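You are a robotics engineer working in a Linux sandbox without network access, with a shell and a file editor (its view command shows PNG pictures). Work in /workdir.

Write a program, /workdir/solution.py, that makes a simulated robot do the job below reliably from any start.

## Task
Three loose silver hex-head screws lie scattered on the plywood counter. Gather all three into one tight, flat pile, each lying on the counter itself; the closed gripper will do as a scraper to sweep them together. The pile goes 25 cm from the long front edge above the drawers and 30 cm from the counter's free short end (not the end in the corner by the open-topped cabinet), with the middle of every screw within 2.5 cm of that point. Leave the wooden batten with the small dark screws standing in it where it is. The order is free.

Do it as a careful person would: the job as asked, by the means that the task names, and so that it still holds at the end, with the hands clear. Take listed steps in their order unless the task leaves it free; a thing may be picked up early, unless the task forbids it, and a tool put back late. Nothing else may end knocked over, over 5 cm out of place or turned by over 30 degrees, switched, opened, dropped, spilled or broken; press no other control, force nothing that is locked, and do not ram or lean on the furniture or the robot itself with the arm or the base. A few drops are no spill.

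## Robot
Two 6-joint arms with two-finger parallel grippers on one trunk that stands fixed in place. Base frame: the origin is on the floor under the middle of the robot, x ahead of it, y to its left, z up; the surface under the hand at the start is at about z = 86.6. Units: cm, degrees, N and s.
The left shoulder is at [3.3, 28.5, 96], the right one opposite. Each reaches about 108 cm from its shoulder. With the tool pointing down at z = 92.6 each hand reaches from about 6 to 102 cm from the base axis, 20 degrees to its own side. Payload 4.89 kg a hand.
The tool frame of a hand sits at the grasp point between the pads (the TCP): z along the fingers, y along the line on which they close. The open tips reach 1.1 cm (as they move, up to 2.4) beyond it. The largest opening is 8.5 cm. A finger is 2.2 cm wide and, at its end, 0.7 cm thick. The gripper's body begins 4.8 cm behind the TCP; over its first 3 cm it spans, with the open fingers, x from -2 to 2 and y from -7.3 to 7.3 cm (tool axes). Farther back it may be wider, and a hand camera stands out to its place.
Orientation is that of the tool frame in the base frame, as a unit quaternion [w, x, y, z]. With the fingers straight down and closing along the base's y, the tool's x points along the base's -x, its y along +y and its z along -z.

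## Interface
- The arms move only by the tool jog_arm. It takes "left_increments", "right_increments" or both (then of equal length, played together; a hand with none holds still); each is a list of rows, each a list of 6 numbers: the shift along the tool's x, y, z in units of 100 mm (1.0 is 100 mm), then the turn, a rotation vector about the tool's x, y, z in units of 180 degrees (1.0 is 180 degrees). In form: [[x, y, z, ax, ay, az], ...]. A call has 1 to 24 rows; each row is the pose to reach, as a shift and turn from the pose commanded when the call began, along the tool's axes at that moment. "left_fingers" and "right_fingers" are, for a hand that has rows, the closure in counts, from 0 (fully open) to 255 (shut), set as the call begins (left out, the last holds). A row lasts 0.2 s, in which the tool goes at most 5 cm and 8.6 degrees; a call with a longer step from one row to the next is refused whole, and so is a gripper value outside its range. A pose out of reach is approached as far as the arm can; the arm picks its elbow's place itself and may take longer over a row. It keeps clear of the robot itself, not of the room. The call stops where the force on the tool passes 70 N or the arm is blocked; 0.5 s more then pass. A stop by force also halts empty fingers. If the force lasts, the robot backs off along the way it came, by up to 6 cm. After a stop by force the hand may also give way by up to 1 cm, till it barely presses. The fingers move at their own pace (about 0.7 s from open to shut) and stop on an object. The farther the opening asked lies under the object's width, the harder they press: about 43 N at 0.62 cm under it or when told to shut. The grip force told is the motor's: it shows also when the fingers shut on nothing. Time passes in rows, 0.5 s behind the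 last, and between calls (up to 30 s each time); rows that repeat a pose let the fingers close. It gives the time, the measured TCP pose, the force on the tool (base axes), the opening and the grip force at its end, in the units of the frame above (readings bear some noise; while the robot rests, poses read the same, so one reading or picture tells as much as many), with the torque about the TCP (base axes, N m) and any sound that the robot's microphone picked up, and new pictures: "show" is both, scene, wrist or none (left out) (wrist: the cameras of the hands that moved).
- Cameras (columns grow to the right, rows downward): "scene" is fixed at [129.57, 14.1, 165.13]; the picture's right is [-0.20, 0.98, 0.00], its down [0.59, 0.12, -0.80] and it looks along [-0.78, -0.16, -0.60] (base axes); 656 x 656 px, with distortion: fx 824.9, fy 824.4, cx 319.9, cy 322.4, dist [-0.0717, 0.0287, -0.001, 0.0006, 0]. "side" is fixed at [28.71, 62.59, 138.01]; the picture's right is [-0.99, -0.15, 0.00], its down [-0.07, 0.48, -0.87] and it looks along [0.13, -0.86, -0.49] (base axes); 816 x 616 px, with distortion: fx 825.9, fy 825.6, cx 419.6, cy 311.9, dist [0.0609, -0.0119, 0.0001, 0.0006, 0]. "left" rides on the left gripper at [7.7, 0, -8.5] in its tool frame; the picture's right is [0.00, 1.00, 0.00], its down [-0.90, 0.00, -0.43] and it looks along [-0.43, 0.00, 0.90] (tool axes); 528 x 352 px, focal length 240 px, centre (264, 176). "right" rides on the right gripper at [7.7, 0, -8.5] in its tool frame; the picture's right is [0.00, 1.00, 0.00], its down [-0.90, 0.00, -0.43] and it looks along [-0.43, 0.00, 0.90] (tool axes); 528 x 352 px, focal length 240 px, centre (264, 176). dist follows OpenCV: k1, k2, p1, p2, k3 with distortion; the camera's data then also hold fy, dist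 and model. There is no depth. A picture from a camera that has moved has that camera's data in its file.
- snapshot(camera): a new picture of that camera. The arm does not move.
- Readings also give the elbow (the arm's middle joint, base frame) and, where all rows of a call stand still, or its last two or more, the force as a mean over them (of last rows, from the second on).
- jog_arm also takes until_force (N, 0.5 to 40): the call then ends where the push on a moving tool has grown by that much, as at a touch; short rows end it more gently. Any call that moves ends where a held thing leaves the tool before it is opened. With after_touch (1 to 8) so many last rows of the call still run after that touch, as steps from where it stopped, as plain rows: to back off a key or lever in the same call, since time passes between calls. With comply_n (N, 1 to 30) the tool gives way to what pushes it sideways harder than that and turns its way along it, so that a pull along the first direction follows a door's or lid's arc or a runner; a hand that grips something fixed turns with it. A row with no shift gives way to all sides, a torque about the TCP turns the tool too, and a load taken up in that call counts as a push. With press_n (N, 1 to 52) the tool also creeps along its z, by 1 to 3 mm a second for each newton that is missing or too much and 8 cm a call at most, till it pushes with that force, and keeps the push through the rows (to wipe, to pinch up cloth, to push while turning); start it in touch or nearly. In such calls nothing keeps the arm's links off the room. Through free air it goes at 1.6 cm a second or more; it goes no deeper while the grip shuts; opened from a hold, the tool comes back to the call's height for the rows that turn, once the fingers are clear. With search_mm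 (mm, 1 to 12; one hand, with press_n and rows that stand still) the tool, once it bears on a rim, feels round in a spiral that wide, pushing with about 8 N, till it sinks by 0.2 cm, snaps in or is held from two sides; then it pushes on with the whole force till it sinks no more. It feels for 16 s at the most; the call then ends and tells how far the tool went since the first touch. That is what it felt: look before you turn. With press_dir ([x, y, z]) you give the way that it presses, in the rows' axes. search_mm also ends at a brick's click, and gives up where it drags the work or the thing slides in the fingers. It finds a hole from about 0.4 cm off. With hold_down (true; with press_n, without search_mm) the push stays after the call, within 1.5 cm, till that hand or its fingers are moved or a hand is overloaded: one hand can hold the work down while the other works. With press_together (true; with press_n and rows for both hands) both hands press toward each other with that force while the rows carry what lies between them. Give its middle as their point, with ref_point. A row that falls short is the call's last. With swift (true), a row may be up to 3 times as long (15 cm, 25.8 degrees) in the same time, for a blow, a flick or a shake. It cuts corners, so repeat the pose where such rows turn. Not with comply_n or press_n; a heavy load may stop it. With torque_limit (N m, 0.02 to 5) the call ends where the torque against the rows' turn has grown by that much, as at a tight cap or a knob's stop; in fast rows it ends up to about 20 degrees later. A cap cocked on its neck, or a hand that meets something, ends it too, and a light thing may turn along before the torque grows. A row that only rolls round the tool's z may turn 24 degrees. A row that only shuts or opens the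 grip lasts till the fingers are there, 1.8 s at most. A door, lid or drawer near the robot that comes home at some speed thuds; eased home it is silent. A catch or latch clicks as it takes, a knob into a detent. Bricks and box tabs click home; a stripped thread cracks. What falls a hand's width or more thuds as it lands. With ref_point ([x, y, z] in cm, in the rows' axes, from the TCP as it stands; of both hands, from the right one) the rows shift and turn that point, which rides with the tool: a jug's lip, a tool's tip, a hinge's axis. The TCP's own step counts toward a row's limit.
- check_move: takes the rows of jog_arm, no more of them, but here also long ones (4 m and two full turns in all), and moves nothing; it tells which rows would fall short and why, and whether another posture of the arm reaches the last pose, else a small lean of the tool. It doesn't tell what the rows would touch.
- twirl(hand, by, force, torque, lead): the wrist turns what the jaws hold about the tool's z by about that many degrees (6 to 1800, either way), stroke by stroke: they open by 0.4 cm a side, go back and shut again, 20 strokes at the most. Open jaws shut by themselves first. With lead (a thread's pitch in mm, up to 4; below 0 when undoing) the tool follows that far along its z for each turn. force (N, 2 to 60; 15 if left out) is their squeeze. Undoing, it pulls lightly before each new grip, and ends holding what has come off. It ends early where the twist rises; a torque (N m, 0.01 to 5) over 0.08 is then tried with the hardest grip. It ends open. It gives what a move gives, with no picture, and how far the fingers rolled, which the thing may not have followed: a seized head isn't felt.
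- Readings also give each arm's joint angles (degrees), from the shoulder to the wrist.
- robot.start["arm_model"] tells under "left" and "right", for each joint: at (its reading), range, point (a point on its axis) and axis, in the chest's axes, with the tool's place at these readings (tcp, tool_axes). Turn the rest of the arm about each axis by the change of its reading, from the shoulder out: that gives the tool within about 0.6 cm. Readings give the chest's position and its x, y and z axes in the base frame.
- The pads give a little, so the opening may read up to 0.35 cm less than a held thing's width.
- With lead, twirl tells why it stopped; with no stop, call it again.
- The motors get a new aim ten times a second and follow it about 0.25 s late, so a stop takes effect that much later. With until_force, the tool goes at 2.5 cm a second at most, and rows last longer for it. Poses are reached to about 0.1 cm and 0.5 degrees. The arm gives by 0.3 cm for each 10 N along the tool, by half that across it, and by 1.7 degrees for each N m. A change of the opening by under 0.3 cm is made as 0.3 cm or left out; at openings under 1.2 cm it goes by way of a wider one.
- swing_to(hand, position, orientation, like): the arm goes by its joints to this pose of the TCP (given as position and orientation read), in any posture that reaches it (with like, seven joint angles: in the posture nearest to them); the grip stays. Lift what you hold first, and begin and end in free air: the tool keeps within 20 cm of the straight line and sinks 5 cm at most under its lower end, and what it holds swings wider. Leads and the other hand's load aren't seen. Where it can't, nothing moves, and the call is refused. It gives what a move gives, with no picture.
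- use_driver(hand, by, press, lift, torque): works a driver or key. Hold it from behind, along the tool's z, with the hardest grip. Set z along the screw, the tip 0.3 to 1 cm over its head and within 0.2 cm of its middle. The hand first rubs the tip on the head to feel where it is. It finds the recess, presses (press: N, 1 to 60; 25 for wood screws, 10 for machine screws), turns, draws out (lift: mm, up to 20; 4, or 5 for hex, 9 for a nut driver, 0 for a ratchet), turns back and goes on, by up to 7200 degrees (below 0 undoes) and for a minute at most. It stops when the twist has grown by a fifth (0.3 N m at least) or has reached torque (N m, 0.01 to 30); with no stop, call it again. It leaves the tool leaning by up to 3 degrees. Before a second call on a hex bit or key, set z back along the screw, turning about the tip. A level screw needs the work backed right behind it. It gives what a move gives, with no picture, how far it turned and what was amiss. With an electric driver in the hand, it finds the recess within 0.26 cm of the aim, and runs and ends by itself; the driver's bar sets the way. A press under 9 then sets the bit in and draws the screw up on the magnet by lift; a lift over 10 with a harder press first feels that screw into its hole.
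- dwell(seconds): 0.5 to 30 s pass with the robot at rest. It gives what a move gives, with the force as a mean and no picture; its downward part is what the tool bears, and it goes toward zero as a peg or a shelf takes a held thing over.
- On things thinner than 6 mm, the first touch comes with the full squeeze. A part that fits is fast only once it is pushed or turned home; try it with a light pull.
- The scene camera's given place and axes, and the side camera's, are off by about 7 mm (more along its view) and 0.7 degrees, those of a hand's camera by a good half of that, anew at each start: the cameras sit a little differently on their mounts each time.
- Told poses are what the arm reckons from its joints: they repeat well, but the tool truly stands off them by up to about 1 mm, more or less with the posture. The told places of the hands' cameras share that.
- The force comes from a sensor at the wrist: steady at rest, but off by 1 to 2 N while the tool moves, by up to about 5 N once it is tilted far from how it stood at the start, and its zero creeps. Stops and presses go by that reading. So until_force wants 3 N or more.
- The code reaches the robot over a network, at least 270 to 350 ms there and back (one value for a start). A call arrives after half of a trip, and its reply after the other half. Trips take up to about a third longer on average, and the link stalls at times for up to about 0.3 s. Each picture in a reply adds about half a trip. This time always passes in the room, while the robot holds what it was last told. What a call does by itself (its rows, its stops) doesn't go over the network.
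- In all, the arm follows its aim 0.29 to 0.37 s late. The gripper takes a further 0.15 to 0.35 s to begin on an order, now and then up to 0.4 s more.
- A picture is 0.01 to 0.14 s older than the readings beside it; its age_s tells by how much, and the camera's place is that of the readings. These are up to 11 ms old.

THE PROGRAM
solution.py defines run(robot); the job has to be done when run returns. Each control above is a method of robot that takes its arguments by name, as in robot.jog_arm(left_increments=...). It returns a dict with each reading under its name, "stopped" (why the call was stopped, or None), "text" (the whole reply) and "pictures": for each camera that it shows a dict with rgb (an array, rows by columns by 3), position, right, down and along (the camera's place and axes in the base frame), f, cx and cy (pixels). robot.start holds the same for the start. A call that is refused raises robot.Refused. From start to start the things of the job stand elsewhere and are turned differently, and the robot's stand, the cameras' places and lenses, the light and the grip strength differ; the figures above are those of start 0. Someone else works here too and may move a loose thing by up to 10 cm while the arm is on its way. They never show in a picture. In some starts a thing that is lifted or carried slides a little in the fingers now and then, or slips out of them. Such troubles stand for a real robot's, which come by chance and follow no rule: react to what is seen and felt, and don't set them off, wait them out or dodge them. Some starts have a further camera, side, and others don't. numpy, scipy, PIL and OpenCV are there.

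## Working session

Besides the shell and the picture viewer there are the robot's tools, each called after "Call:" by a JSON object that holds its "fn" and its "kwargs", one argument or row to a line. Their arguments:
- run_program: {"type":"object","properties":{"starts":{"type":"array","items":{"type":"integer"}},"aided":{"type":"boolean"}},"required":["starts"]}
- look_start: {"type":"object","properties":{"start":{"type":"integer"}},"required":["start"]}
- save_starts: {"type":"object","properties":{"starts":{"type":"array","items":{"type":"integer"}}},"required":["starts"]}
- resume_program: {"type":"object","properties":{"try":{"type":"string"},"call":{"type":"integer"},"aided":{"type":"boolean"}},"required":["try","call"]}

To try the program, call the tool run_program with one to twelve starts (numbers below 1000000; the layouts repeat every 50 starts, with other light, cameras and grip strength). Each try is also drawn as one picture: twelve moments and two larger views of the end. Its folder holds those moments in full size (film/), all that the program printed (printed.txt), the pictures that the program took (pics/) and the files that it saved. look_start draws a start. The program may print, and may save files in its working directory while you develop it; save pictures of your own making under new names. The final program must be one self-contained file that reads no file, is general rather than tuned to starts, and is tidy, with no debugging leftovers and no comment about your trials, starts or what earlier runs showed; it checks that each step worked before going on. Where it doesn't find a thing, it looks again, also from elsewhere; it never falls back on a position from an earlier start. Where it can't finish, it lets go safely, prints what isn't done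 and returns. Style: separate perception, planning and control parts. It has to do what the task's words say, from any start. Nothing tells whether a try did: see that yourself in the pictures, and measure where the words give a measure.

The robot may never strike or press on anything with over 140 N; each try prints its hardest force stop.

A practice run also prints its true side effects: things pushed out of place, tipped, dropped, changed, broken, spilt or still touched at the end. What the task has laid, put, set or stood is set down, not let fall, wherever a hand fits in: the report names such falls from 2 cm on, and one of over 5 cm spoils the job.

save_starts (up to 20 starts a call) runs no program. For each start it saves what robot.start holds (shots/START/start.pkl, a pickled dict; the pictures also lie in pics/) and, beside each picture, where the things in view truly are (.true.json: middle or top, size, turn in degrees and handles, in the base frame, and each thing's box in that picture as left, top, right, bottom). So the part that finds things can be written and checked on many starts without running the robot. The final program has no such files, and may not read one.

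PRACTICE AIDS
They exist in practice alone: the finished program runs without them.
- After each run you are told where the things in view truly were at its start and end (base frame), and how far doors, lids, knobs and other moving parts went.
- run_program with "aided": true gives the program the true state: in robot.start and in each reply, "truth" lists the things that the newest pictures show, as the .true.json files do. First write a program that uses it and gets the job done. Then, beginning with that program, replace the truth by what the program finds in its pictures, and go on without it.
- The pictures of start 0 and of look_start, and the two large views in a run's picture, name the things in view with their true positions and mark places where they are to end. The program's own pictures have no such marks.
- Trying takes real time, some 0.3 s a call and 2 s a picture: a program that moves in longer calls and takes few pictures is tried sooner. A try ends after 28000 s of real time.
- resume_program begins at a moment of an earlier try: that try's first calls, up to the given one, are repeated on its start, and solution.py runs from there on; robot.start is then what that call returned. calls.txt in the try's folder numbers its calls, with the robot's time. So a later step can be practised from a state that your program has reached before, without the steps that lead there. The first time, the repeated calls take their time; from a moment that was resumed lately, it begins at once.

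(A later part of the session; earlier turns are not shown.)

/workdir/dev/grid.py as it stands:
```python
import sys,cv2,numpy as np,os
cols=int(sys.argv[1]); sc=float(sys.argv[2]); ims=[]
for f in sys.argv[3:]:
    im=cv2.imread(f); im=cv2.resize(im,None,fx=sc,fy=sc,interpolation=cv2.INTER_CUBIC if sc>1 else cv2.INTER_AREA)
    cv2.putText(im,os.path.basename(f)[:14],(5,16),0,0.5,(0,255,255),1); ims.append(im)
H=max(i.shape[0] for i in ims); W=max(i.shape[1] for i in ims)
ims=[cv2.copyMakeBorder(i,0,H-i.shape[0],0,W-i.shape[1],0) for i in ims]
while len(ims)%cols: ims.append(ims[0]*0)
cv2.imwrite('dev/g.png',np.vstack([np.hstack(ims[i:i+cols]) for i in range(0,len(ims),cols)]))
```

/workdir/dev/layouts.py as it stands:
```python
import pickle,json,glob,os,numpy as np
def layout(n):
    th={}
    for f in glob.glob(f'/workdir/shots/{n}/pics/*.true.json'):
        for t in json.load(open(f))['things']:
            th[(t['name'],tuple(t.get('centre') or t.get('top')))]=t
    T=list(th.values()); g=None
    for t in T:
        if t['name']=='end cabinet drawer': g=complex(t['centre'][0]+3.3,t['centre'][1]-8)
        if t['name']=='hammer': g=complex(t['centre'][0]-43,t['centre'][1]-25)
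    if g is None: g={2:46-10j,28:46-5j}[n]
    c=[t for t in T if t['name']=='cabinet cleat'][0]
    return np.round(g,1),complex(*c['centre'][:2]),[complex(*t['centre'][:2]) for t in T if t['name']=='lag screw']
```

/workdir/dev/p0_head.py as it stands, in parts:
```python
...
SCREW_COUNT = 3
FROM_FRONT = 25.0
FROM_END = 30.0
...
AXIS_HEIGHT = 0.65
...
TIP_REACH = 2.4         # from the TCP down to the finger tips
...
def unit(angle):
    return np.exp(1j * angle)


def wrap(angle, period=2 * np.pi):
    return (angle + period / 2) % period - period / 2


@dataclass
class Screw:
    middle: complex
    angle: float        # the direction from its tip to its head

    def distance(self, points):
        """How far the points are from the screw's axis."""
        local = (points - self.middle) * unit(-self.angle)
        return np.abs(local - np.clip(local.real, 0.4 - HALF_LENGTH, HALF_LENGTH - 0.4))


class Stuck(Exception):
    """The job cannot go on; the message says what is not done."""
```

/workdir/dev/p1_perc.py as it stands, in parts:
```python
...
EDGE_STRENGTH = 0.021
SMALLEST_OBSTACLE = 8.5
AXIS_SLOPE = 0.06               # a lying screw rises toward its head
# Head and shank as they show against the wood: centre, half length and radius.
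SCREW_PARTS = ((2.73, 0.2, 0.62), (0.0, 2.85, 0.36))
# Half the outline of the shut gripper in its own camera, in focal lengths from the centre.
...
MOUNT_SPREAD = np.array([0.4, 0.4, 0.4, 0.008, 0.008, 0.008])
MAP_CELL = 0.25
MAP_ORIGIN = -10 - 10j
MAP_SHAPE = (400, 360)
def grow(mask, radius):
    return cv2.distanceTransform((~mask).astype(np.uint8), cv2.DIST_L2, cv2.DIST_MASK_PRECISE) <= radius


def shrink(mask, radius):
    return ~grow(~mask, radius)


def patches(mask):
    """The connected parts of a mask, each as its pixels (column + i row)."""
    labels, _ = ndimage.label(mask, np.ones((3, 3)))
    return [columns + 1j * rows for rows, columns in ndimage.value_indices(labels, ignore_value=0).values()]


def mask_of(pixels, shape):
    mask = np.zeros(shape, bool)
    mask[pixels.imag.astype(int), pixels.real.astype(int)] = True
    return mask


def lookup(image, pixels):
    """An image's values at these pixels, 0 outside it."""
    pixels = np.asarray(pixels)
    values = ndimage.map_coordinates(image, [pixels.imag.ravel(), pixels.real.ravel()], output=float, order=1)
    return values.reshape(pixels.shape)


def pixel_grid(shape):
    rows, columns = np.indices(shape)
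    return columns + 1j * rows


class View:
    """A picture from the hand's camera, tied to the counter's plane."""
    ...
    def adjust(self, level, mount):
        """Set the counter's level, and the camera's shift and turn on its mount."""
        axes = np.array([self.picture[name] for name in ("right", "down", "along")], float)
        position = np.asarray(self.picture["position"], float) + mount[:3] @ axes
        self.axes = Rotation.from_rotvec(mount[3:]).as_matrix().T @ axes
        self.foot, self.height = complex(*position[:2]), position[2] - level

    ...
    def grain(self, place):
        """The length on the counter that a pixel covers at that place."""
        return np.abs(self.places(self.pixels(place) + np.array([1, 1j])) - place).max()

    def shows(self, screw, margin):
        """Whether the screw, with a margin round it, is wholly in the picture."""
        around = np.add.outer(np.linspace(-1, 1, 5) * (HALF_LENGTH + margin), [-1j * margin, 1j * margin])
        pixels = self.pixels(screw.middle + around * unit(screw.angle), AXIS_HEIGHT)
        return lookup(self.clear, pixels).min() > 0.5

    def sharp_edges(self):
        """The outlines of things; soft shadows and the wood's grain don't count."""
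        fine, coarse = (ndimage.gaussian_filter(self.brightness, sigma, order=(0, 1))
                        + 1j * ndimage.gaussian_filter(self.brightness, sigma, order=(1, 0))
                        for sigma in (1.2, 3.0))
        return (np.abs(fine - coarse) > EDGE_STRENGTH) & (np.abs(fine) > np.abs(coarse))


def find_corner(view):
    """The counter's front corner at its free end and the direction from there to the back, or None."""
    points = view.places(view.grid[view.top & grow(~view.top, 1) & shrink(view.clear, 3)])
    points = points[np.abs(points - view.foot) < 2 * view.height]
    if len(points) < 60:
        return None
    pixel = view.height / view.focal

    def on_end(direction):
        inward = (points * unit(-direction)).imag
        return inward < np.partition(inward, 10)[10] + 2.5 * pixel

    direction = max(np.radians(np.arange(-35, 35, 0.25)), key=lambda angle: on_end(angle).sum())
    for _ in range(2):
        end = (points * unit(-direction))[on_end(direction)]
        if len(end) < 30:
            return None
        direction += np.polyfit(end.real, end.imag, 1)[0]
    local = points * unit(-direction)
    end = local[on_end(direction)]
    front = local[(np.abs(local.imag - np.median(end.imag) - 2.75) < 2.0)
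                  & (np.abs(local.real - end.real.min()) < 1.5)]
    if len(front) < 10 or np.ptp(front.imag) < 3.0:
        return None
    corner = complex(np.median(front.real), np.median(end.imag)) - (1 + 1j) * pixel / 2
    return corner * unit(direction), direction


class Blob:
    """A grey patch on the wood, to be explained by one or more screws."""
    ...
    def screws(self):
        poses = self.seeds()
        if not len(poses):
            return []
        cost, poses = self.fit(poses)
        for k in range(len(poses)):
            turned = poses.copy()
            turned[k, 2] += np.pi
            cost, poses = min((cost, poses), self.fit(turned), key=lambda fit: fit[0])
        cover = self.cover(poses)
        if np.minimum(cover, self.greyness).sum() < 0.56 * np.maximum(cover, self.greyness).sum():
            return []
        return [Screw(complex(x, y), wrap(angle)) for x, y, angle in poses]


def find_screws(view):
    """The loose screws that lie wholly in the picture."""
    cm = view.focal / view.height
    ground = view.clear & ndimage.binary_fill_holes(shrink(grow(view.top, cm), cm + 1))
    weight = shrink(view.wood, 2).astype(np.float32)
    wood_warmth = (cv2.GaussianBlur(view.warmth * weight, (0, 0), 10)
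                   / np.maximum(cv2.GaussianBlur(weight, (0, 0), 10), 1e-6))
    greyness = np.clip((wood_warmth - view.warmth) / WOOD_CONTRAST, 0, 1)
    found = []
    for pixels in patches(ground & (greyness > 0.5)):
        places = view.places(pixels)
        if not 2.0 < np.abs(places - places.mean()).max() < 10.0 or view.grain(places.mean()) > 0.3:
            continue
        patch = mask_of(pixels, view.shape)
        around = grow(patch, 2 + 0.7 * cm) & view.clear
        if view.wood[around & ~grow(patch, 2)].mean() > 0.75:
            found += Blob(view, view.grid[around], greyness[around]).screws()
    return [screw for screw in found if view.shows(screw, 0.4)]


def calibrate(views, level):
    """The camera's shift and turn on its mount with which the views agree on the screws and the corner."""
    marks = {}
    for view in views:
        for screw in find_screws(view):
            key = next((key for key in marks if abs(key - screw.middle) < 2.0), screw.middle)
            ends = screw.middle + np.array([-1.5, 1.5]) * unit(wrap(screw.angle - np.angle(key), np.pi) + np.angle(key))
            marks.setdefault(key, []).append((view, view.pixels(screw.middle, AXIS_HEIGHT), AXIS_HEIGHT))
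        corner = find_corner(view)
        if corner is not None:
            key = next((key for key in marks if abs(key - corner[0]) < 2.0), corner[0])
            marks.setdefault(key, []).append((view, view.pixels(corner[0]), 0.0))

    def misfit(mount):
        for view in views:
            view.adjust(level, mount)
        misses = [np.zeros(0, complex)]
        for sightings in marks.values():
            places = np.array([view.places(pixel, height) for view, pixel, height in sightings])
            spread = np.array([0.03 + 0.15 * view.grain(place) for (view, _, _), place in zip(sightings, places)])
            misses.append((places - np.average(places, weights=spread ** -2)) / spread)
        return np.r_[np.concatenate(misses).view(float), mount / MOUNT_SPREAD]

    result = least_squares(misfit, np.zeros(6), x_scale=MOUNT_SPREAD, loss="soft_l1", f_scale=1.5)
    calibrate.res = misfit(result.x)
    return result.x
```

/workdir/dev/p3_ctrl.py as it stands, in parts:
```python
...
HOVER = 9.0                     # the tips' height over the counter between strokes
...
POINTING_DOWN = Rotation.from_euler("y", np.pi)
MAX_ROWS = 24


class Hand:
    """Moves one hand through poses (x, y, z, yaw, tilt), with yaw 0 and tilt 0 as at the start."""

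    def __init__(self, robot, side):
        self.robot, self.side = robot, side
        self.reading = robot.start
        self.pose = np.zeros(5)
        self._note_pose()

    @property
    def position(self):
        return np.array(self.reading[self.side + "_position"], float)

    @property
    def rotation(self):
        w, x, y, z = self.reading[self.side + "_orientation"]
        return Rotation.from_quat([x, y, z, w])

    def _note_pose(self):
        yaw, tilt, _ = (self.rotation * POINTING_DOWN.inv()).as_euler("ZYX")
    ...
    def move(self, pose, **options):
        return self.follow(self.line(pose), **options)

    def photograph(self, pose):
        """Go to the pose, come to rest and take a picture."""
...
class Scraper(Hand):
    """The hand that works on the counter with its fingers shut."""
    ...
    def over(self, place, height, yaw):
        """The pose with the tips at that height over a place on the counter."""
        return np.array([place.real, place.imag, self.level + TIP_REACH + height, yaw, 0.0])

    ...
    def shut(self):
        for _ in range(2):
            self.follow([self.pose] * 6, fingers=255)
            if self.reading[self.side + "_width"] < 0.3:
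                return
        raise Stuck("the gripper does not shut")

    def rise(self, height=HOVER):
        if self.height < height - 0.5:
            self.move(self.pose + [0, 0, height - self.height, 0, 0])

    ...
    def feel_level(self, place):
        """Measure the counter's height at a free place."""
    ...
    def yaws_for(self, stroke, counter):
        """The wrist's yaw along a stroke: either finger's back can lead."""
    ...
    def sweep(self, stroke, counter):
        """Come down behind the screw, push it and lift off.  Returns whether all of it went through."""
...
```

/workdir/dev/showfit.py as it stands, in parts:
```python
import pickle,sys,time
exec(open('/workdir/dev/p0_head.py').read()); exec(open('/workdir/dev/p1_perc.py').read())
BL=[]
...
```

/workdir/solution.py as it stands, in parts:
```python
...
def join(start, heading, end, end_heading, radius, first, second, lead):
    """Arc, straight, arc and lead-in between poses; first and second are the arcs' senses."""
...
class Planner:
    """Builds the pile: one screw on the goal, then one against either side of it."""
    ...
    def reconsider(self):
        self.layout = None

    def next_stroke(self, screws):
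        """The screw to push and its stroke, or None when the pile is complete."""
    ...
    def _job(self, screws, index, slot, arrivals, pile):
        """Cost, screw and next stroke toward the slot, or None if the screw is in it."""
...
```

View /workdir/dev/g.png

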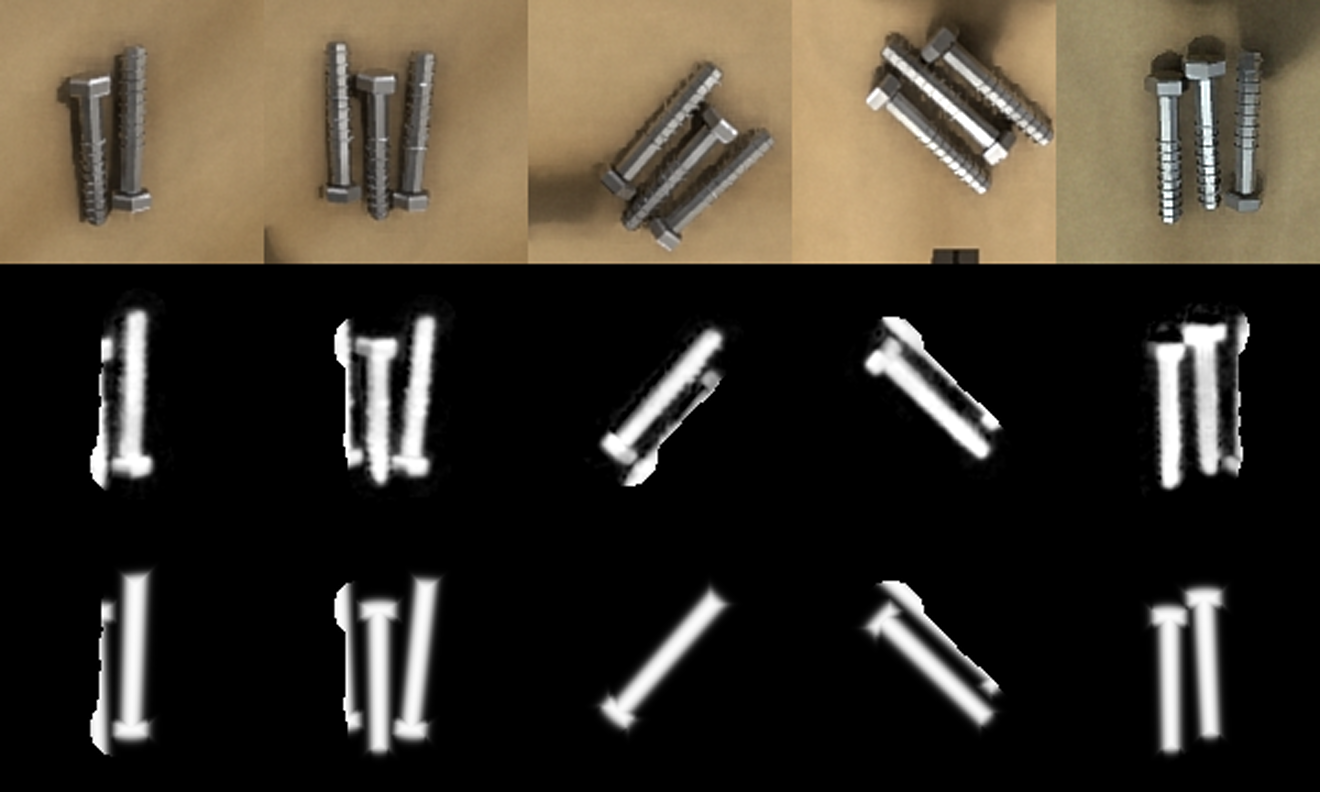

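```bash
cd /workdir && python3 - <<'E'
s=open('dev/p1_perc.py').read()
old=s[s.index("    found = []\n    for pixels in patches(ground"):s.index("    return [screw for screw in found if view.shows")]
new='''    grey = np.zeros(view.shape, bool)
    for pixels in patches(ground & (greyness > 0.5)):
        places = view.places(pixels)
        if 1.0 < np.abs(places - places.mean()).max() < 10.0 and view.grain(places.mean()) < 0.3:
            grey |= mask_of(pixels, view.shape)
    surroundings = ~grow(grey, 2)
    found = []
    for pixels in patches(grow(grey, 2 + 0.7 * cm) & view.clear):
        region = mask_of(pixels, view.shape)
        if view.wood[region & surroundings].sum() > 0.75 * (region & surroundings).sum():
            found += Blob(view, pixels, greyness[region]).screws()
'''
s=s.replace(old,new)
s=s.replace("""            ends = screw.middle + np.array([-1.5, 1.5]) * unit(wrap(screw.angle - np.angle(key), np.pi) + np.angle(key))
""","")
open('dev/p1_perc.py','w').write(s)
E
cat > dev/evalscrews.py <<'E'
import pickle,sys,time
exec(open('/workdir/dev/p0_head.py').read()); exec(open('/workdir/dev/p1_perc.py').read())
good=[]; tm=[]
for d in sys.argv[1:]:
    L=pickle.load(open(f'/workdir/runs/{d}/log.pkl','rb')); K=None
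    m=calibrate([View(l[1],86.6,np.zeros(6)) for l in L[:7]],86.6)
    for i,(tag,p,T,pose) in enumerate(L):
        t0=time.time(); v=View(p,86.6,m); S=find_screws(v); tm.append(time.time()-t0)
        TS=[Screw(complex(*t['centre'][:2]),np.radians(t['yaw'])) for t in T if t['name']=='lag screw']
        if K is None or len(K)<3: K=[Screw(t.middle,np.radians(290)) for t in TS]
        for a,b in zip(*linear_sum_assignment([[abs(k.middle-t.middle) for t in TS] for k in K])):
            K[a]=Screw(TS[b].middle,K[a].angle+wrap(TS[b].angle-K[a].angle,np.pi))
        TS=K
        for t in TS:
            c=sum(abs(s.middle-t.middle)<0.8 for s in S)
            if c>1: print(d,i,tag,'DUP')
            if v.shows(t,1.0) and v.grain(t.middle)<0.28 and not c: print(d,i,tag,'MISS',np.round(v.pixels(t.middle)))
        for s in S:
            t=min(TS,key=lambda t:abs(t.middle-s.middle)) if TS else Screw(0,0)
            st=(abs(t.middle-s.middle),abs(wrap(s.angle-t.angle))*57.3,v.grain(s.middle))
            if st[0]>0.6 or st[1]>7: print(d,i,tag,'FALSE',np.round(v.pixels(s.middle)),*np.round(st,2))
            else: good.append(st)
print(len(good),max(tm)); print(np.percentile(good,[50,95,100],axis=0).round(2))
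E
python3 dev/evalscrews.py 008_start{0..7}
```

```text
008_start0 4 cal FALSE (80+183j) 0.64 0.04 0.11
008_start2 9 after FALSE (408+217j) 0.64 0.85 0.12
336 0.3227345943450928
[[0.13 1.03 0.09]
 [0.3  3.12 0.17]
 [0.56 4.1  0.22]]
```

```bash
cd /workdir && python3 - <<'E'
s=open('dev/p0_head.py').read()
s=s.replace("""    angle: float        # the direction from its tip to its head
""","""    angle: float        # the direction from its tip to its head
    doubt: float = np.inf       # how far off the middle may be; a guess has no bound
""")
open('dev/p0_head.py','w').write(s)

s=open('dev/p1_perc.py').read()
s=s[:s.index("def calibrate(")]
s=s.replace("""        return [Screw(complex(x, y), wrap(angle)) for x, y, angle in poses]
""","""        return [Screw(complex(x, y), wrap(angle), self.view.doubt(complex(x, y))) for x, y, angle in poses]
""")
s=s.replace('''    def shows(self, screw, margin):''','''    def doubt(self, place):
        """How far off a place measured in this view may be."""
        return 2 * self.grain(place) + 0.015 * abs(place - self.places(self.centre))

    def shows(self, screw, margin):''')
s=s.replace("""        return lookup(self.clear, pixels).min() > 0.5
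""","""        return lookup(self.clear, pixels).min() > 0.5 and self.grain(screw.middle) < COARSEST_GRAIN - margin / 20
""")
s=s.replace("view.grain(places.mean()) < 0.3:","view.grain(places.mean()) < COARSEST_GRAIN:")
s=s.replace("SMALLEST_OBSTACLE = 8.5\n","SMALLEST_OBSTACLE = 8.5\nCOARSEST_GRAIN = 0.3             # cm a pixel at which a screw can still be made out\nSHARP = 0.3                     # the doubt of a screw seen from close by\n")
s=s.replace('''def find_corner(view):
    """The counter's front corner at its free end and the direction from there to the back, or None."""''','''@dataclass
class Corner:
    """Where the counter's front meets its free end."""
    place: complex
    direction: float    # along the free end, to the back
    span: float         # how much of the free end was seen


def find_corner(view):
    """The corner, from the outline of the wood, or None."""''')
s=s.replace("""    return corner * unit(direction), direction
""","""    return Corner(corner * unit(direction), direction, np.ptp(end.real))
""")
s+='''def revise(known, view):
    """The known screws brought up to date with a view, in their old order as far as possible."""
    seen = find_screws(view)
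    gaps = np.abs(np.subtract.outer([screw.middle for screw in known], [screw.middle for screw in seen]))
    pairs = {old: new for old, new in zip(*linear_sum_assignment(np.minimum(gaps, 2.5))) if gaps[old, new] < 2.5}
    strays = [screw for new, screw in enumerate(seen) if new not in pairs.values()]
    screws = []
    for index, old in enumerate(known):
        if index in pairs:
            new = seen[pairs[index]]
            unmoved = abs(new.middle - old.middle) < 1.5 * new.doubt and abs(wrap(new.angle - old.angle, np.pi)) < 0.12
            screws.append(old if unmoved and new.doubt > max(old.doubt, SHARP) else new)
        elif not view.shows(old, 1.2):
            screws.append(old)
        elif strays:
            screws.append(strays.pop())
    return screws + strays


def calibrate(views, level):
    """The camera's shift and turn on its mount with which the views agree on the screws and the corner."""
    marks = {}
    for view in views:
        corner = find_corner(view)
        sightings = [(screw.middle, AXIS_HEIGHT) for screw in find_screws(view)]
        for place, height in sightings + ([(corner.place, 0.0)] if corner else []):
            key = min(marks, key=lambda key: abs(key - place), default=place)
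            marks.setdefault(key if abs(key - place) < 2.2 else place, []).append(
                (view, view.pixels(place, height), height, 0.03 + 0.15 * view.grain(place)))

    def misfit(mount):
        for view in views:
            view.adjust(level, mount)
        misses = [np.zeros(0, complex)]
        for sightings in marks.values():
            places = np.array([view.places(pixel, height) for view, pixel, height, _ in sightings])
            spreads = np.array([sighting[-1] for sighting in sightings])
            misses.append((places - np.average(places, weights=spreads ** -2)) / spreads)
        return np.r_[np.concatenate(misses).view(float), mount / MOUNT_SPREAD]

    mount = least_squares(misfit, np.zeros(6), x_scale=MOUNT_SPREAD, loss="soft_l1", f_scale=1.5).x
    misfit(mount)
    return mount


class Counter:
    """The counter's top.  Its own measures are (from the front) + i (from the free end)."""

    def __init__(self, views, rough_corner):
        sightings = [(find_corner(view), view) for view in views]
        sightings = [(corner, view) for corner, view in sightings if corner and abs(corner.place - rough_corner) < 3.0]
        if not sightings:
            raise Stuck("the counter's corner was not found")
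        self.corner = np.average([corner.place for corner, _ in sightings],
                                 weights=[view.doubt(corner.place) ** -2 for corner, view in sightings])
        self.direction = np.average([corner.direction for corner, _ in sightings],
                                    weights=[corner.span ** 3 for corner, _ in sightings])
        self.goal = self.place(FROM_FRONT + 1j * FROM_END)
        self.depth = self.open_room = self.tall_room = None

    def place(self, measures):
        return self.corner + measures * unit(self.direction)

    def measures(self, places):
        return (np.asarray(places) - self.corner) * unit(-self.direction)

    def chart(self, views):
        """Map the bare wood round the goal; what no view shows counts as taken."""
        cells = MAP_ORIGIN + MAP_CELL * pixel_grid(MAP_SHAPE)
        places = self.place(cells)
        seen, taken, screws = np.zeros((3, *MAP_SHAPE), bool)
        for view in views:
            for screw in find_screws(view):
                screws |= screw.distance(places) < 1.8
        for view in views:
            pixels = view.pixels(places)
            visible = (lookup(shrink(view.clear, 4), pixels) > 0.5) & (np.abs(places - view.foot) < 1.2 * view.height)
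            marked = visible & ~screws & (lookup(view.sharp_edges() | ~view.wood, pixels) > 0.4)
            for patch in patches(marked):
                if np.hypot(np.ptp(patch.real), np.ptp(patch.imag)) * MAP_CELL > SMALLEST_OBSTACLE:
                    taken |= mask_of(patch, MAP_SHAPE)
            seen |= visible
        free = grow(shrink(seen & ~taken, 4.5 / MAP_CELL), 4.5 / MAP_CELL)
        free = mask_of(max(patches(free), key=len, default=np.zeros(0, complex)), MAP_SHAPE)
        self.open_room = MAP_CELL * ndimage.distance_transform_edt(np.pad(free[1:-1, 1:-1], 1))
        if self.room(self.goal) < 5.0:
            raise Stuck("the place for the pile is not free")
        line = cells[free & (np.abs(cells.imag - FROM_END) < 10)].real
        front, self.depth = line.min(), line.max()
        self.tall_room = MAP_CELL * ndimage.distance_transform_edt(free | (cells.real < front + 1.5))

    def _cells(self, places):
        return (self.measures(places) - MAP_ORIGIN) / MAP_CELL

    def room(self, places):
        """The distance to the nearest rim or obstacle."""
        return lookup(self.open_room, self._cells(places))

    def finger_room(self, places):
        """The same, but for the front edge, over which a finger may pass."""
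        return lookup(self.tall_room, self._cells(places))

    def hand_room(self, places, ahead):
        """The gap between the back wall and the hand, whose fingers close along that direction."""
        return self.depth - self.measures(places).real - 5 - 2.5 * np.abs((ahead * unit(-self.direction)).real)

    def camera_room(self, places, yaws):
        """The gap between the back wall and the hand's camera."""
        return self.depth - self.measures(places - 9 * unit(yaws)).real - 3


'''
open('dev/p1_perc.py','w').write(s)

s=open('dev/p3_ctrl.py').read()
s=s.replace('''    @property
    def height(self):
        return self.pose[2] - TIP_REACH''','''    def looking_down(self, place, height, yaw):
        """The pose with the camera looking straight down on a place from that height."""
        tcp = place + CAMERA_BEHIND * unit(yaw)
        return np.array([tcp.real, tcp.imag, self.level + height - CAMERA_ABOVE, yaw, CAMERA_PITCH])

    @property
    def height(self):
        return self.pose[2] - TIP_REACH''')
s=s.replace("MAX_ROWS = 24\n","MAX_ROWS = 24\nCAMERA_PITCH = np.radians(25)\nCAMERA_BEHIND, CAMERA_ABOVE = 3.4, 11.0     # from the TCP, when the camera looks straight down\n")
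open('dev/p3_ctrl.py','w').write(s)
E
cat > dev/p4_main.py <<'E'
# --------------------------------------------------------------------------
# The job
# --------------------------------------------------------------------------

PARKED = (42.0, 55.0, 118.0, 0.0, 0.0)      # the left hand, out of the right one's way
SURVEY_HEIGHT = 42.0
SEARCH_PLACES = (42 - 10j, 42 - 28j, 50 + 5j, 52 - 20j)
# Places in the counter's measures, and the hand's yaw in degrees.
SURVEY = ((28 + 29j, 90), (28 + 26j, -90), (28 + 44j, -90))
WIDER_SURVEY = ((20 + 35j, 0), (30 + 45j, 90), (30 + 30j, 150), (18 + 15j, 0), (18 + 55j, 0))
# Offsets of the hand from a screw, and its yaw in degrees.
CALIBRATION_LOOKS = ((0, -90), (8j, -30), (-8j, 30), (0, 90))
LOOK_AHEAD = 3.0                # keeps a screw clear of the fingers in the picture
MAX_STEPS = 70
MAX_BLOCKED = 6


class Job:
    def __init__(self, robot):
        self.spare_hand = Hand(robot, "left")
        self.hand = Scraper(robot, "right")
        self.mount = np.zeros(6)
        self.counter = self.view = None
        self.screws = []

    def do(self):
        self.spare_hand.move(PARKED)
        self.hand.shut()
        self.measure()
        self.gather()

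    def see(self, pose):
        self.view = View(self.hand.photograph(pose), self.hand.level, self.mount)
        self.screws = revise(self.screws, self.view)
        return self.view

    def see_from_above(self, measures, degrees):
        self.hand.rise(15)
        yaw = self.counter.direction + np.radians(degrees)
        return self.see(self.hand.looking_down(self.counter.place(measures), SURVEY_HEIGHT, yaw))

    def see_closely(self, place, yaw, height=HOVER):
        place = place + LOOK_AHEAD * unit(yaw)
        gap = min(self.counter.hand_room(place, 1j * unit(yaw)), self.counter.camera_room(place, yaw))
        place += min(gap - 2.0, 0) * unit(self.counter.direction)
        return self.see(self.hand.over(place, height, yaw))

    def find_all_screws(self):
        """Look from further places till the number of screws is right."""
        views = []
        for measures, degrees in 2 * (SURVEY + WIDER_SURVEY):
            if len(self.screws) == SCREW_COUNT:
                return views
            views.append(self.see_from_above(measures, degrees))
        raise Stuck(f"{len(self.screws)} loose screws were seen instead of {SCREW_COUNT}")

    def find_counter(self):
        """Find the counter's corner from above, and confirm it from close by."""
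        for place in SEARCH_PLACES:
            far = self.see(self.hand.looking_down(place, SURVEY_HEIGHT, 0.0))
            rough = find_corner(far)
            if rough is None:
                continue
            near = self.see(self.hand.looking_down(rough.place + (2 + 2j) * unit(rough.direction), 27.0, 0.0))
            corner = find_corner(near)
            if corner is not None and abs(corner.place - rough.place) < 3.0:
                self.counter = Counter([far, near], corner.place)
                return far, near
        raise Stuck("the counter's front corner at its free end was not found")

    def feel_counter(self):
        """Touch the counter at a bare place near the goal."""
        places = self.counter.goal + np.add.outer(np.arange(-8, 9, 4), 1j * np.arange(-8, 9, 4)).ravel()
        room = np.min([self.counter.room(places)] + [screw.distance(places) for screw in self.screws], 0)
        for place in places[np.argsort(np.abs(places - self.counter.goal) / 10 - np.minimum(room, 8))[:3]]:
            if self.hand.feel_level(place):
                return
        raise Stuck("the counter was not felt where it should be")

    def measure(self):
        """Find the counter, its obstacles and the screws, and correct the camera's mount."""
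        far, near = self.find_counter()
        survey = [far] + [self.see_from_above(*viewpoint) for viewpoint in SURVEY]
        survey += self.find_all_screws()
        self.counter.chart(survey)
        self.feel_counter()
        middle = min((screw.middle for screw in self.screws), key=lambda place: abs(place - self.counter.goal))
        close = [self.see_closely(middle + offset * unit(yaw), yaw)
                 for offset, degrees in CALIBRATION_LOOKS for yaw in [np.radians(degrees)]]
        self.mount = calibrate([*survey, near, *close], self.hand.level)
        self.counter = Counter([*survey, near], self.counter.corner)
        self.counter.chart(survey)
        self.screws = []
        for view in survey + close:
            self.screws = revise(self.screws, view)

    def gather(self):
        """Push and look till the pile is complete and a second look bears that out."""
        planner, blocked, checked = Planner(self.counter), 0, False
        for _ in range(MAX_STEPS):
            if self.find_all_screws():
                planner.reconsider()
            step = planner.next_stroke(self.screws)
            if step is None:
                if checked and all(screw.doubt <= SHARP for screw in self.screws):
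                    return
                yaw = self.hand.pose[3]
                self.see_closely(self.counter.goal, yaw - np.copysign(np.pi / 2, yaw))
                checked = True
                continue
            index, stroke = step
            screw, checked = self.screws[index], False
            if screw.doubt > SHARP or not self.view.shows(screw, 0.4):
                self.see_closely(screw.middle, self.hand.yaws_for(stroke, self.counter)[0])
            else:
                blocked += not self.hand.sweep(stroke, self.counter)
                if blocked > MAX_BLOCKED:
                    raise Stuck("the fingers were stopped again and again")
                screw = self.screws[index] = stroke.outcome
                self.see_closely(screw.middle, self.hand.pose[3])
            if all(abs(other.middle - screw.middle) > 3.5 for other in self.screws):
                planner.reconsider()
        raise Stuck("the pile did not come together")

    def report(self):
        if self.counter is None or not self.screws:
            return "no screw has been moved"
        return "the screws lie %s cm from the goal" % ", ".join(
            "%.1f" % abs(screw.middle - self.counter.goal) for screw in self.screws)


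def run(robot):
    job = Job(robot)
    try:
        job.do()
        print(f"Done: {job.report()}.")
    except (Stuck, robot.Refused) as trouble:
        print(f"Not done: {trouble}; {job.report()}.")
    try:
        job.hand.rise(22)
    except robot.Refused as trouble:
        print(f"The hand could not be lifted: {trouble}")
E
cat > dev/devtail.py <<'E'


import pickle as _pk
_log=[]; _job=[]
_see=Job.see
def _see2(self,pose):
    if not _job: _job.append(self)
    v=_see(self,pose); T=self.hand.reading.get('truth') or []
    _log.append(('',v.picture,T['things'] if isinstance(T,dict) else T,self.hand.pose.copy(),list(map(vars,self.screws))))
    if _st:
        st,ok,b=_st.pop(); s=min(self.screws,key=lambda s:abs(s.middle-st.outcome.middle),default=st.outcome)
        e=(s.middle-st.outcome.middle)*unit(-st.headings[-1]); g=self.counter.goal
        print('%s L%.0f T%.0f hs%+d e %.1f %.1f %.0f'%('' if ok else 'BLOCKED',np.abs(np.diff(st.places)).sum(),np.degrees(st.headings[-1]-st.headings[0]),np.sign(np.sin(st.outcome.angle-st.headings[-1])),e.real,e.imag,np.degrees(wrap(s.angle-st.outcome.angle))),*['%.1f,%.1f/%.0f'%((s.middle-g).real,(s.middle-g).imag,np.degrees(s.angle)) for s in [s]])
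    return v
Job.see=_see2
_st=[]; _sw=Scraper.sweep
def _sw2(self,st,c):
    ok=_sw(self,st,c); _st.append((st,ok,None)); return ok
Scraper.sweep=_sw2
_run=run
def run(robot):
    try: _run(robot)
    finally:
        j=_job[0]; print('goal',np.round(j.counter.goal,2),'depth',j.counter.depth,'level %.2f'%j.hand.level,'pics',len(_log))
        _pk.dump(_log,open('log.pkl','wb'))
E
cat > dev/build.py <<'E'
import sys
parts=['p0_head','p1_perc','p2_plan','p3_ctrl','p4_main']
src='\n\n\n'.join(open(f'/workdir/dev/{f}.py').read().strip('\n') for f in parts)+'\n'
if 'dev' in sys.argv: src+=open('/workdir/dev/devtail.py').read()
open('/workdir/solution.py','w').write(src)
E
python3 dev/build.py && cat > dev/showmap.py <<'E'
import pickle,sys,time
sys.path.insert(0,'/workdir'); 
for f in('p0_head','p1_perc'): exec(open(f'/workdir/dev/{f}.py').read())
exec(open('/workdir/dev/layouts.py').read())
ims=[]; ncal=int(sys.argv[1]); sel=eval(sys.argv[2])
for d in sys.argv[3:]:
    n=int(d.split('start')[1])%50
    L=pickle.load(open(f'/workdir/runs/{d}/log.pkl','rb')); g,cl,_=layout(n)
    V=[View(l[1],86.6,np.zeros(6)) for l in L[:ncal]]; m=calibrate(V,86.6)
    t0=time.time(); C=Counter(V[:5],g-25-30j); C.chart([V[i] for i in sel]); print(d,np.round(C.goal-g,2),'dir %.2f'%np.degrees(C.direction),C.depth,'%.1fs'%(time.time()-t0))
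    im=cv2.applyColorMap(np.clip(C.open_room*20,0,255).astype('u1'),cv2.COLORMAP_VIRIDIS); im[C.open_room==0]=0; im[(C.open_room==0)&(C.tall_room>0)]=70
    def poly(P,c): q=C._cells(np.array(P)); cv2.polylines(im,[np.c_[q.real,q.imag].round().astype('i4')],True,c)
    poly([cl+unit(np.radians(93))*z for z in(22.5+4.45j,22.5-4.45j,-22.5-4.45j,-22.5+4.45j)],(0,0,255)); poly([g-21-20j,g+36-20j,g+36+70j,g-21+70j],(0,0,255))
    ims.append(im)
while len(ims)%4: ims.append(ims[0]*0)
cv2.imwrite('/workdir/dev/g.png',np.vstack([np.hstack(ims[i:i+4]) for i in range(0,len(ims),4)]))
E
python3 dev/showmap.py 7 [0,2,3] 008_start{0..7}
```

```text
008_start0 (-0.15+0.07j) dir -0.28 51.25 0.3s
008_start1 (-0.1-0.05j) dir -0.01 52.5 0.3s
008_start2 0.35j dir 0.23 55.5 0.3s
008_start3 (-0.02-0.06j) dir -0.24 57.25 0.3s
008_start4 (0.17+0.17j) dir -0.02 51.25 0.3s
008_start5 (0.02-0.1j) dir -0.15 54.75 0.3s
008_start6 (-0.36+0.09j) dir 0.10 54.75 0.3s
008_start7 (-0.33+0.19j) dir 0.32 53.75 0.3s
```

View /workdir/dev/g.png

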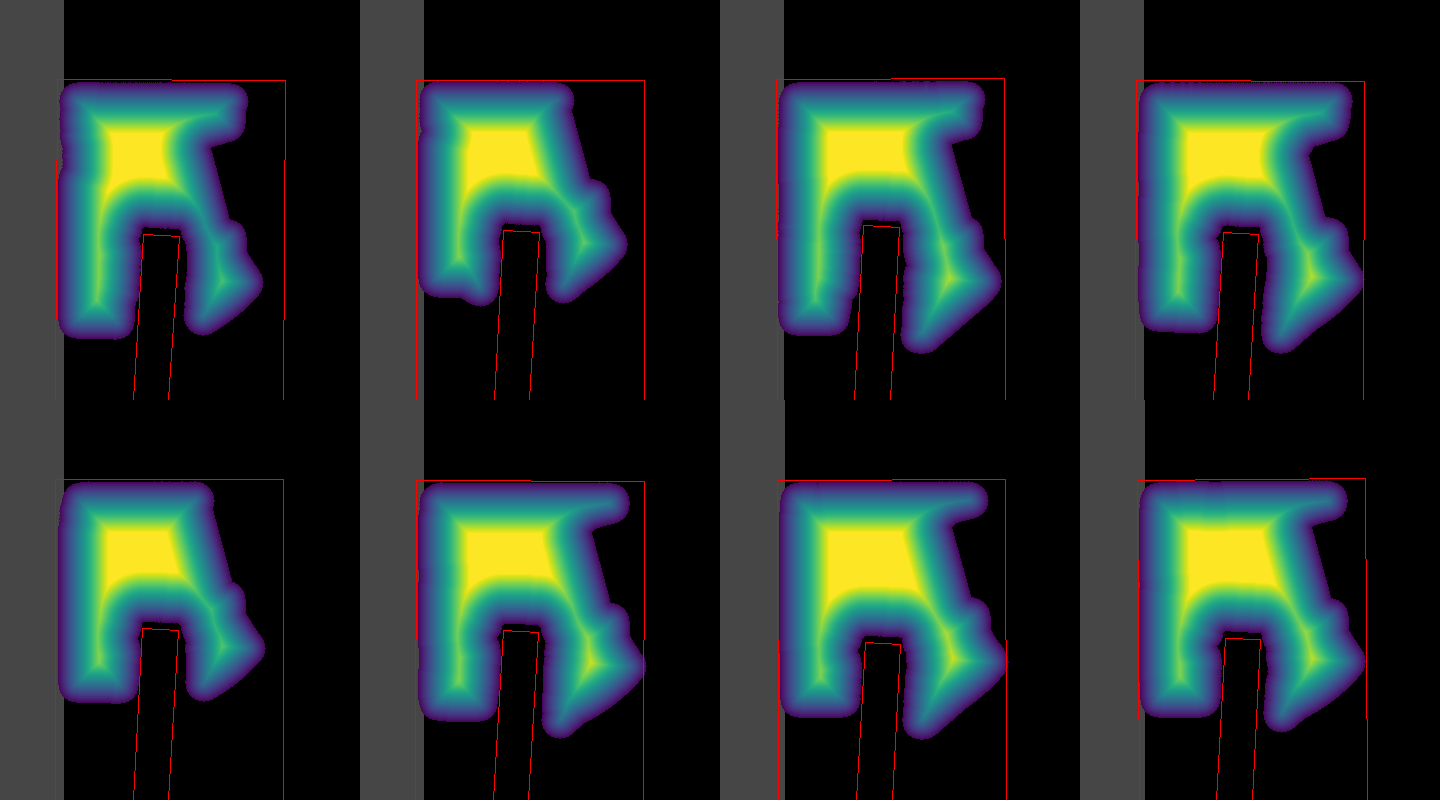

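```bash
cd /workdir && python3 dev/build.py dev && python3 -c "import ast;ast.parse(open('solution.py').read())" && python3 -m pyflakes solution.py 2>&1 | head
```

```text
python3.13: No module named pyflakes
```

Call:
{"fn": "run_program", "kwargs": {
  "starts": [8,9],
  "aided": true
}}

```text
start 8: the program crashed; ended at 31 s after 9 calls; force stops 0; side effects: none; picture: runs/009_start8/film.png
truly, at the start (base frame, cm): lag screw middle [32.2, -12.0, 87.3], turned 110.0 degrees; lag screw middle [28.7, 12.0, 87.3], turned 110.0 degrees; lag screw middle [60.4, 1.9, 87.3], turned 110.0 degrees; first cleat screw middle [50.8, 22.5, 92.2], slid to 0.0 (shut 0.0, open 1.8); second cleat screw middle [50.2, 32.5, 92.2], slid to 0.0 (shut 0.0, open 1.8); cabinet cleat middle [50.0, 37.5, 88.5], turned 93.0 degrees; third cleat screw middle [49.7, 42.5, 92.2], slid to 0.0 (shut 0.0, open 1.8); hammer middle [89.0, 20.0, 104.6], turned 92.0 degrees; fourth cleat screw middle [49.2, 52.5, 92.2], slid to 0.0 (shut 0.0, open 1.8)
truly, at the end (base frame, cm): lag screw middle [32.2, -12.0, 87.3], turned 110.0 degrees; lag screw middle [28.7, 12.0, 87.3], turned 110.0 degrees; lag screw middle [60.4, 1.9, 87.3], turned 110.0 degrees; fourth cleat screw middle [49.2, 52.5, 92.2], slid to 0.0 (shut 0.0, open 1.8); third cleat screw middle [49.7, 42.5, 92.2], slid to 0.0 (shut 0.0, open 1.8); second cleat screw middle [50.2, 32.5, 92.2], slid to 0.0 (shut 0.0, open 1.8); cabinet cleat middle [50.0, 37.5, 88.5], turned 93.0 degrees; first cleat screw middle [50.8, 22.5, 92.2], slid to 0.0 (shut 0.0, open 1.8)
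truly, parts that move: first cleat screw slides from 0 (shut) to 18 (open) mm: 0 at the start, 0 to 0 on the way, 0 at the end; second cleat screw slides from 0 (shut) to 18 (open) mm: 0 at the start, 0 to 0 on the way, 0 at the end; third cleat screw slides from 0 (shut) to 18 (open) mm: 0 at the start, 0 to 0 on the way, 0 at the end; fourth cleat screw slides from 0 (shut) to 18 (open) mm: 0 at the start, 0 to 0 on the way, 0 at the end; knob cabinet top drawer slides from 0 (shut) to 420 (open) mm: 0 at the start, 0 to 0 on the way, 0 at the end; end cabinet drawer slides from 0 (shut) to 420 (open) mm: 0 at the start, 0 to 0 on the way, 0 at the end
Not done: the counter's front corner at its free end was not found; no screw has been moved.
Traceback (most recent call last):
  File "solution.py", line 1042, in run
    j=_job[0]; print('goal',np.round(j.counter.goal,2),'depth',j.counter.depth,'level %.2f'%j.hand.level,'pics',len(_log))
                                     ^^^^^^^^^^^^^^
AttributeError: 'NoneType' object has no attribute 'goal'

start 9: the program crashed; ended at 36 s after 11 calls; force stops 0; side effects: none; picture: runs/009_start9/film.png
truly, at the start (base frame, cm): lag screw middle [37.0, -14.9, 87.3], turned 110.0 degrees; lag screw middle [38.2, 7.1, 87.3], turned 110.0 degrees; lag screw middle [63.8, -4.5, 87.3], turned 110.0 degrees; first cleat screw middle [55.8, 15.5, 92.2], slid to 0.0 (shut 0.0, open 1.8); second cleat screw middle [55.3, 25.5, 92.2], slid to 0.0 (shut 0.0, open 1.8); cabinet cleat middle [55.0, 30.5, 88.5], turned 93.0 degrees; third cleat screw middle [54.7, 35.5, 92.2], slid to 0.0 (shut 0.0, open 1.8); end cabinet drawer middle [47.7, -2.0, 74.4], slid to 0.0 (shut 0.0, open 42.0)
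truly, at the end (base frame, cm): lag screw middle [37.0, -14.9, 87.3], turned 110.0 degrees; lag screw middle [38.2, 7.1, 87.3], turned 110.0 degrees; lag screw middle [63.8, -4.5, 87.3], turned 110.0 degrees; third cleat screw middle [54.7, 35.5, 92.2], slid to 0.0 (shut 0.0, open 1.8); cabinet cleat middle [55.0, 30.5, 88.5], turned 93.0 degrees; second cleat screw middle [55.3, 25.5, 92.2], slid to 0.0 (shut 0.0, open 1.8); knob cabinet top drawer middle [47.9, 54.0, 75.6], slid to 0.0 (shut 0.0, open 42.0)
truly, parts that move: first cleat screw slides from 0 (shut) to 18 (open) mm: 0 at the start, 0 to 0 on the way, 0 at the end; second cleat screw slides from 0 (shut) to 18 (open) mm: 0 at the start, 0 to 0 on the way, 0 at the end; third cleat screw slides from 0 (shut) to 18 (open) mm: 0 at the start, 0 to 0 on the way, 0 at the end; end cabinet drawer slides from 0 (shut) to 420 (open) mm: 0 at the start, 0 to 0 on the way, 0 at the end; knob cabinet top drawer slides from 0 (shut) to 420 (open) mm: 0 at the start, 0 to 0 on the way, 0 at the end; fourth cleat screw slides from 0 (shut) to 18 (open) mm: 0 at the start, 0 to 0 on the way, 0 at the end
Not done: the counter's front corner at its free end was not found; no screw has been moved.
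Traceback (most recent call last):
  File "solution.py", line 1042, in run
    j=_job[0]; print('goal',np.round(j.counter.goal,2),'depth',j.counter.depth,'level %.2f'%j.hand.level,'pics',len(_log))
                                     ^^^^^^^^^^^^^^
AttributeError: 'NoneType' object has no attribute 'goal'
```

```bash
cd /workdir && ls runs/009_start8/pics | grep right.png; python3 dev/grid.py 3 1 $(ls runs/009_start8/pics/*right.png | tail -n +2 | head -6); cut -c1-200 runs/009_start8/calls.txt | head -20
```

```text
000_right.png
004_right.png
005_right.png
007_right.png
008_right.png
010_right.png
011_right.png
013_right.png
1 2.9 s jog_arm
2 5.2 s jog_arm
3 8.4 s jog_arm
4 11.9 s jog_arm
5 15.1 s jog_arm
6 18.2 s jog_arm
7 22.6 s jog_arm
8 26.9 s jog_arm
9 30.5 s jog_arm
```

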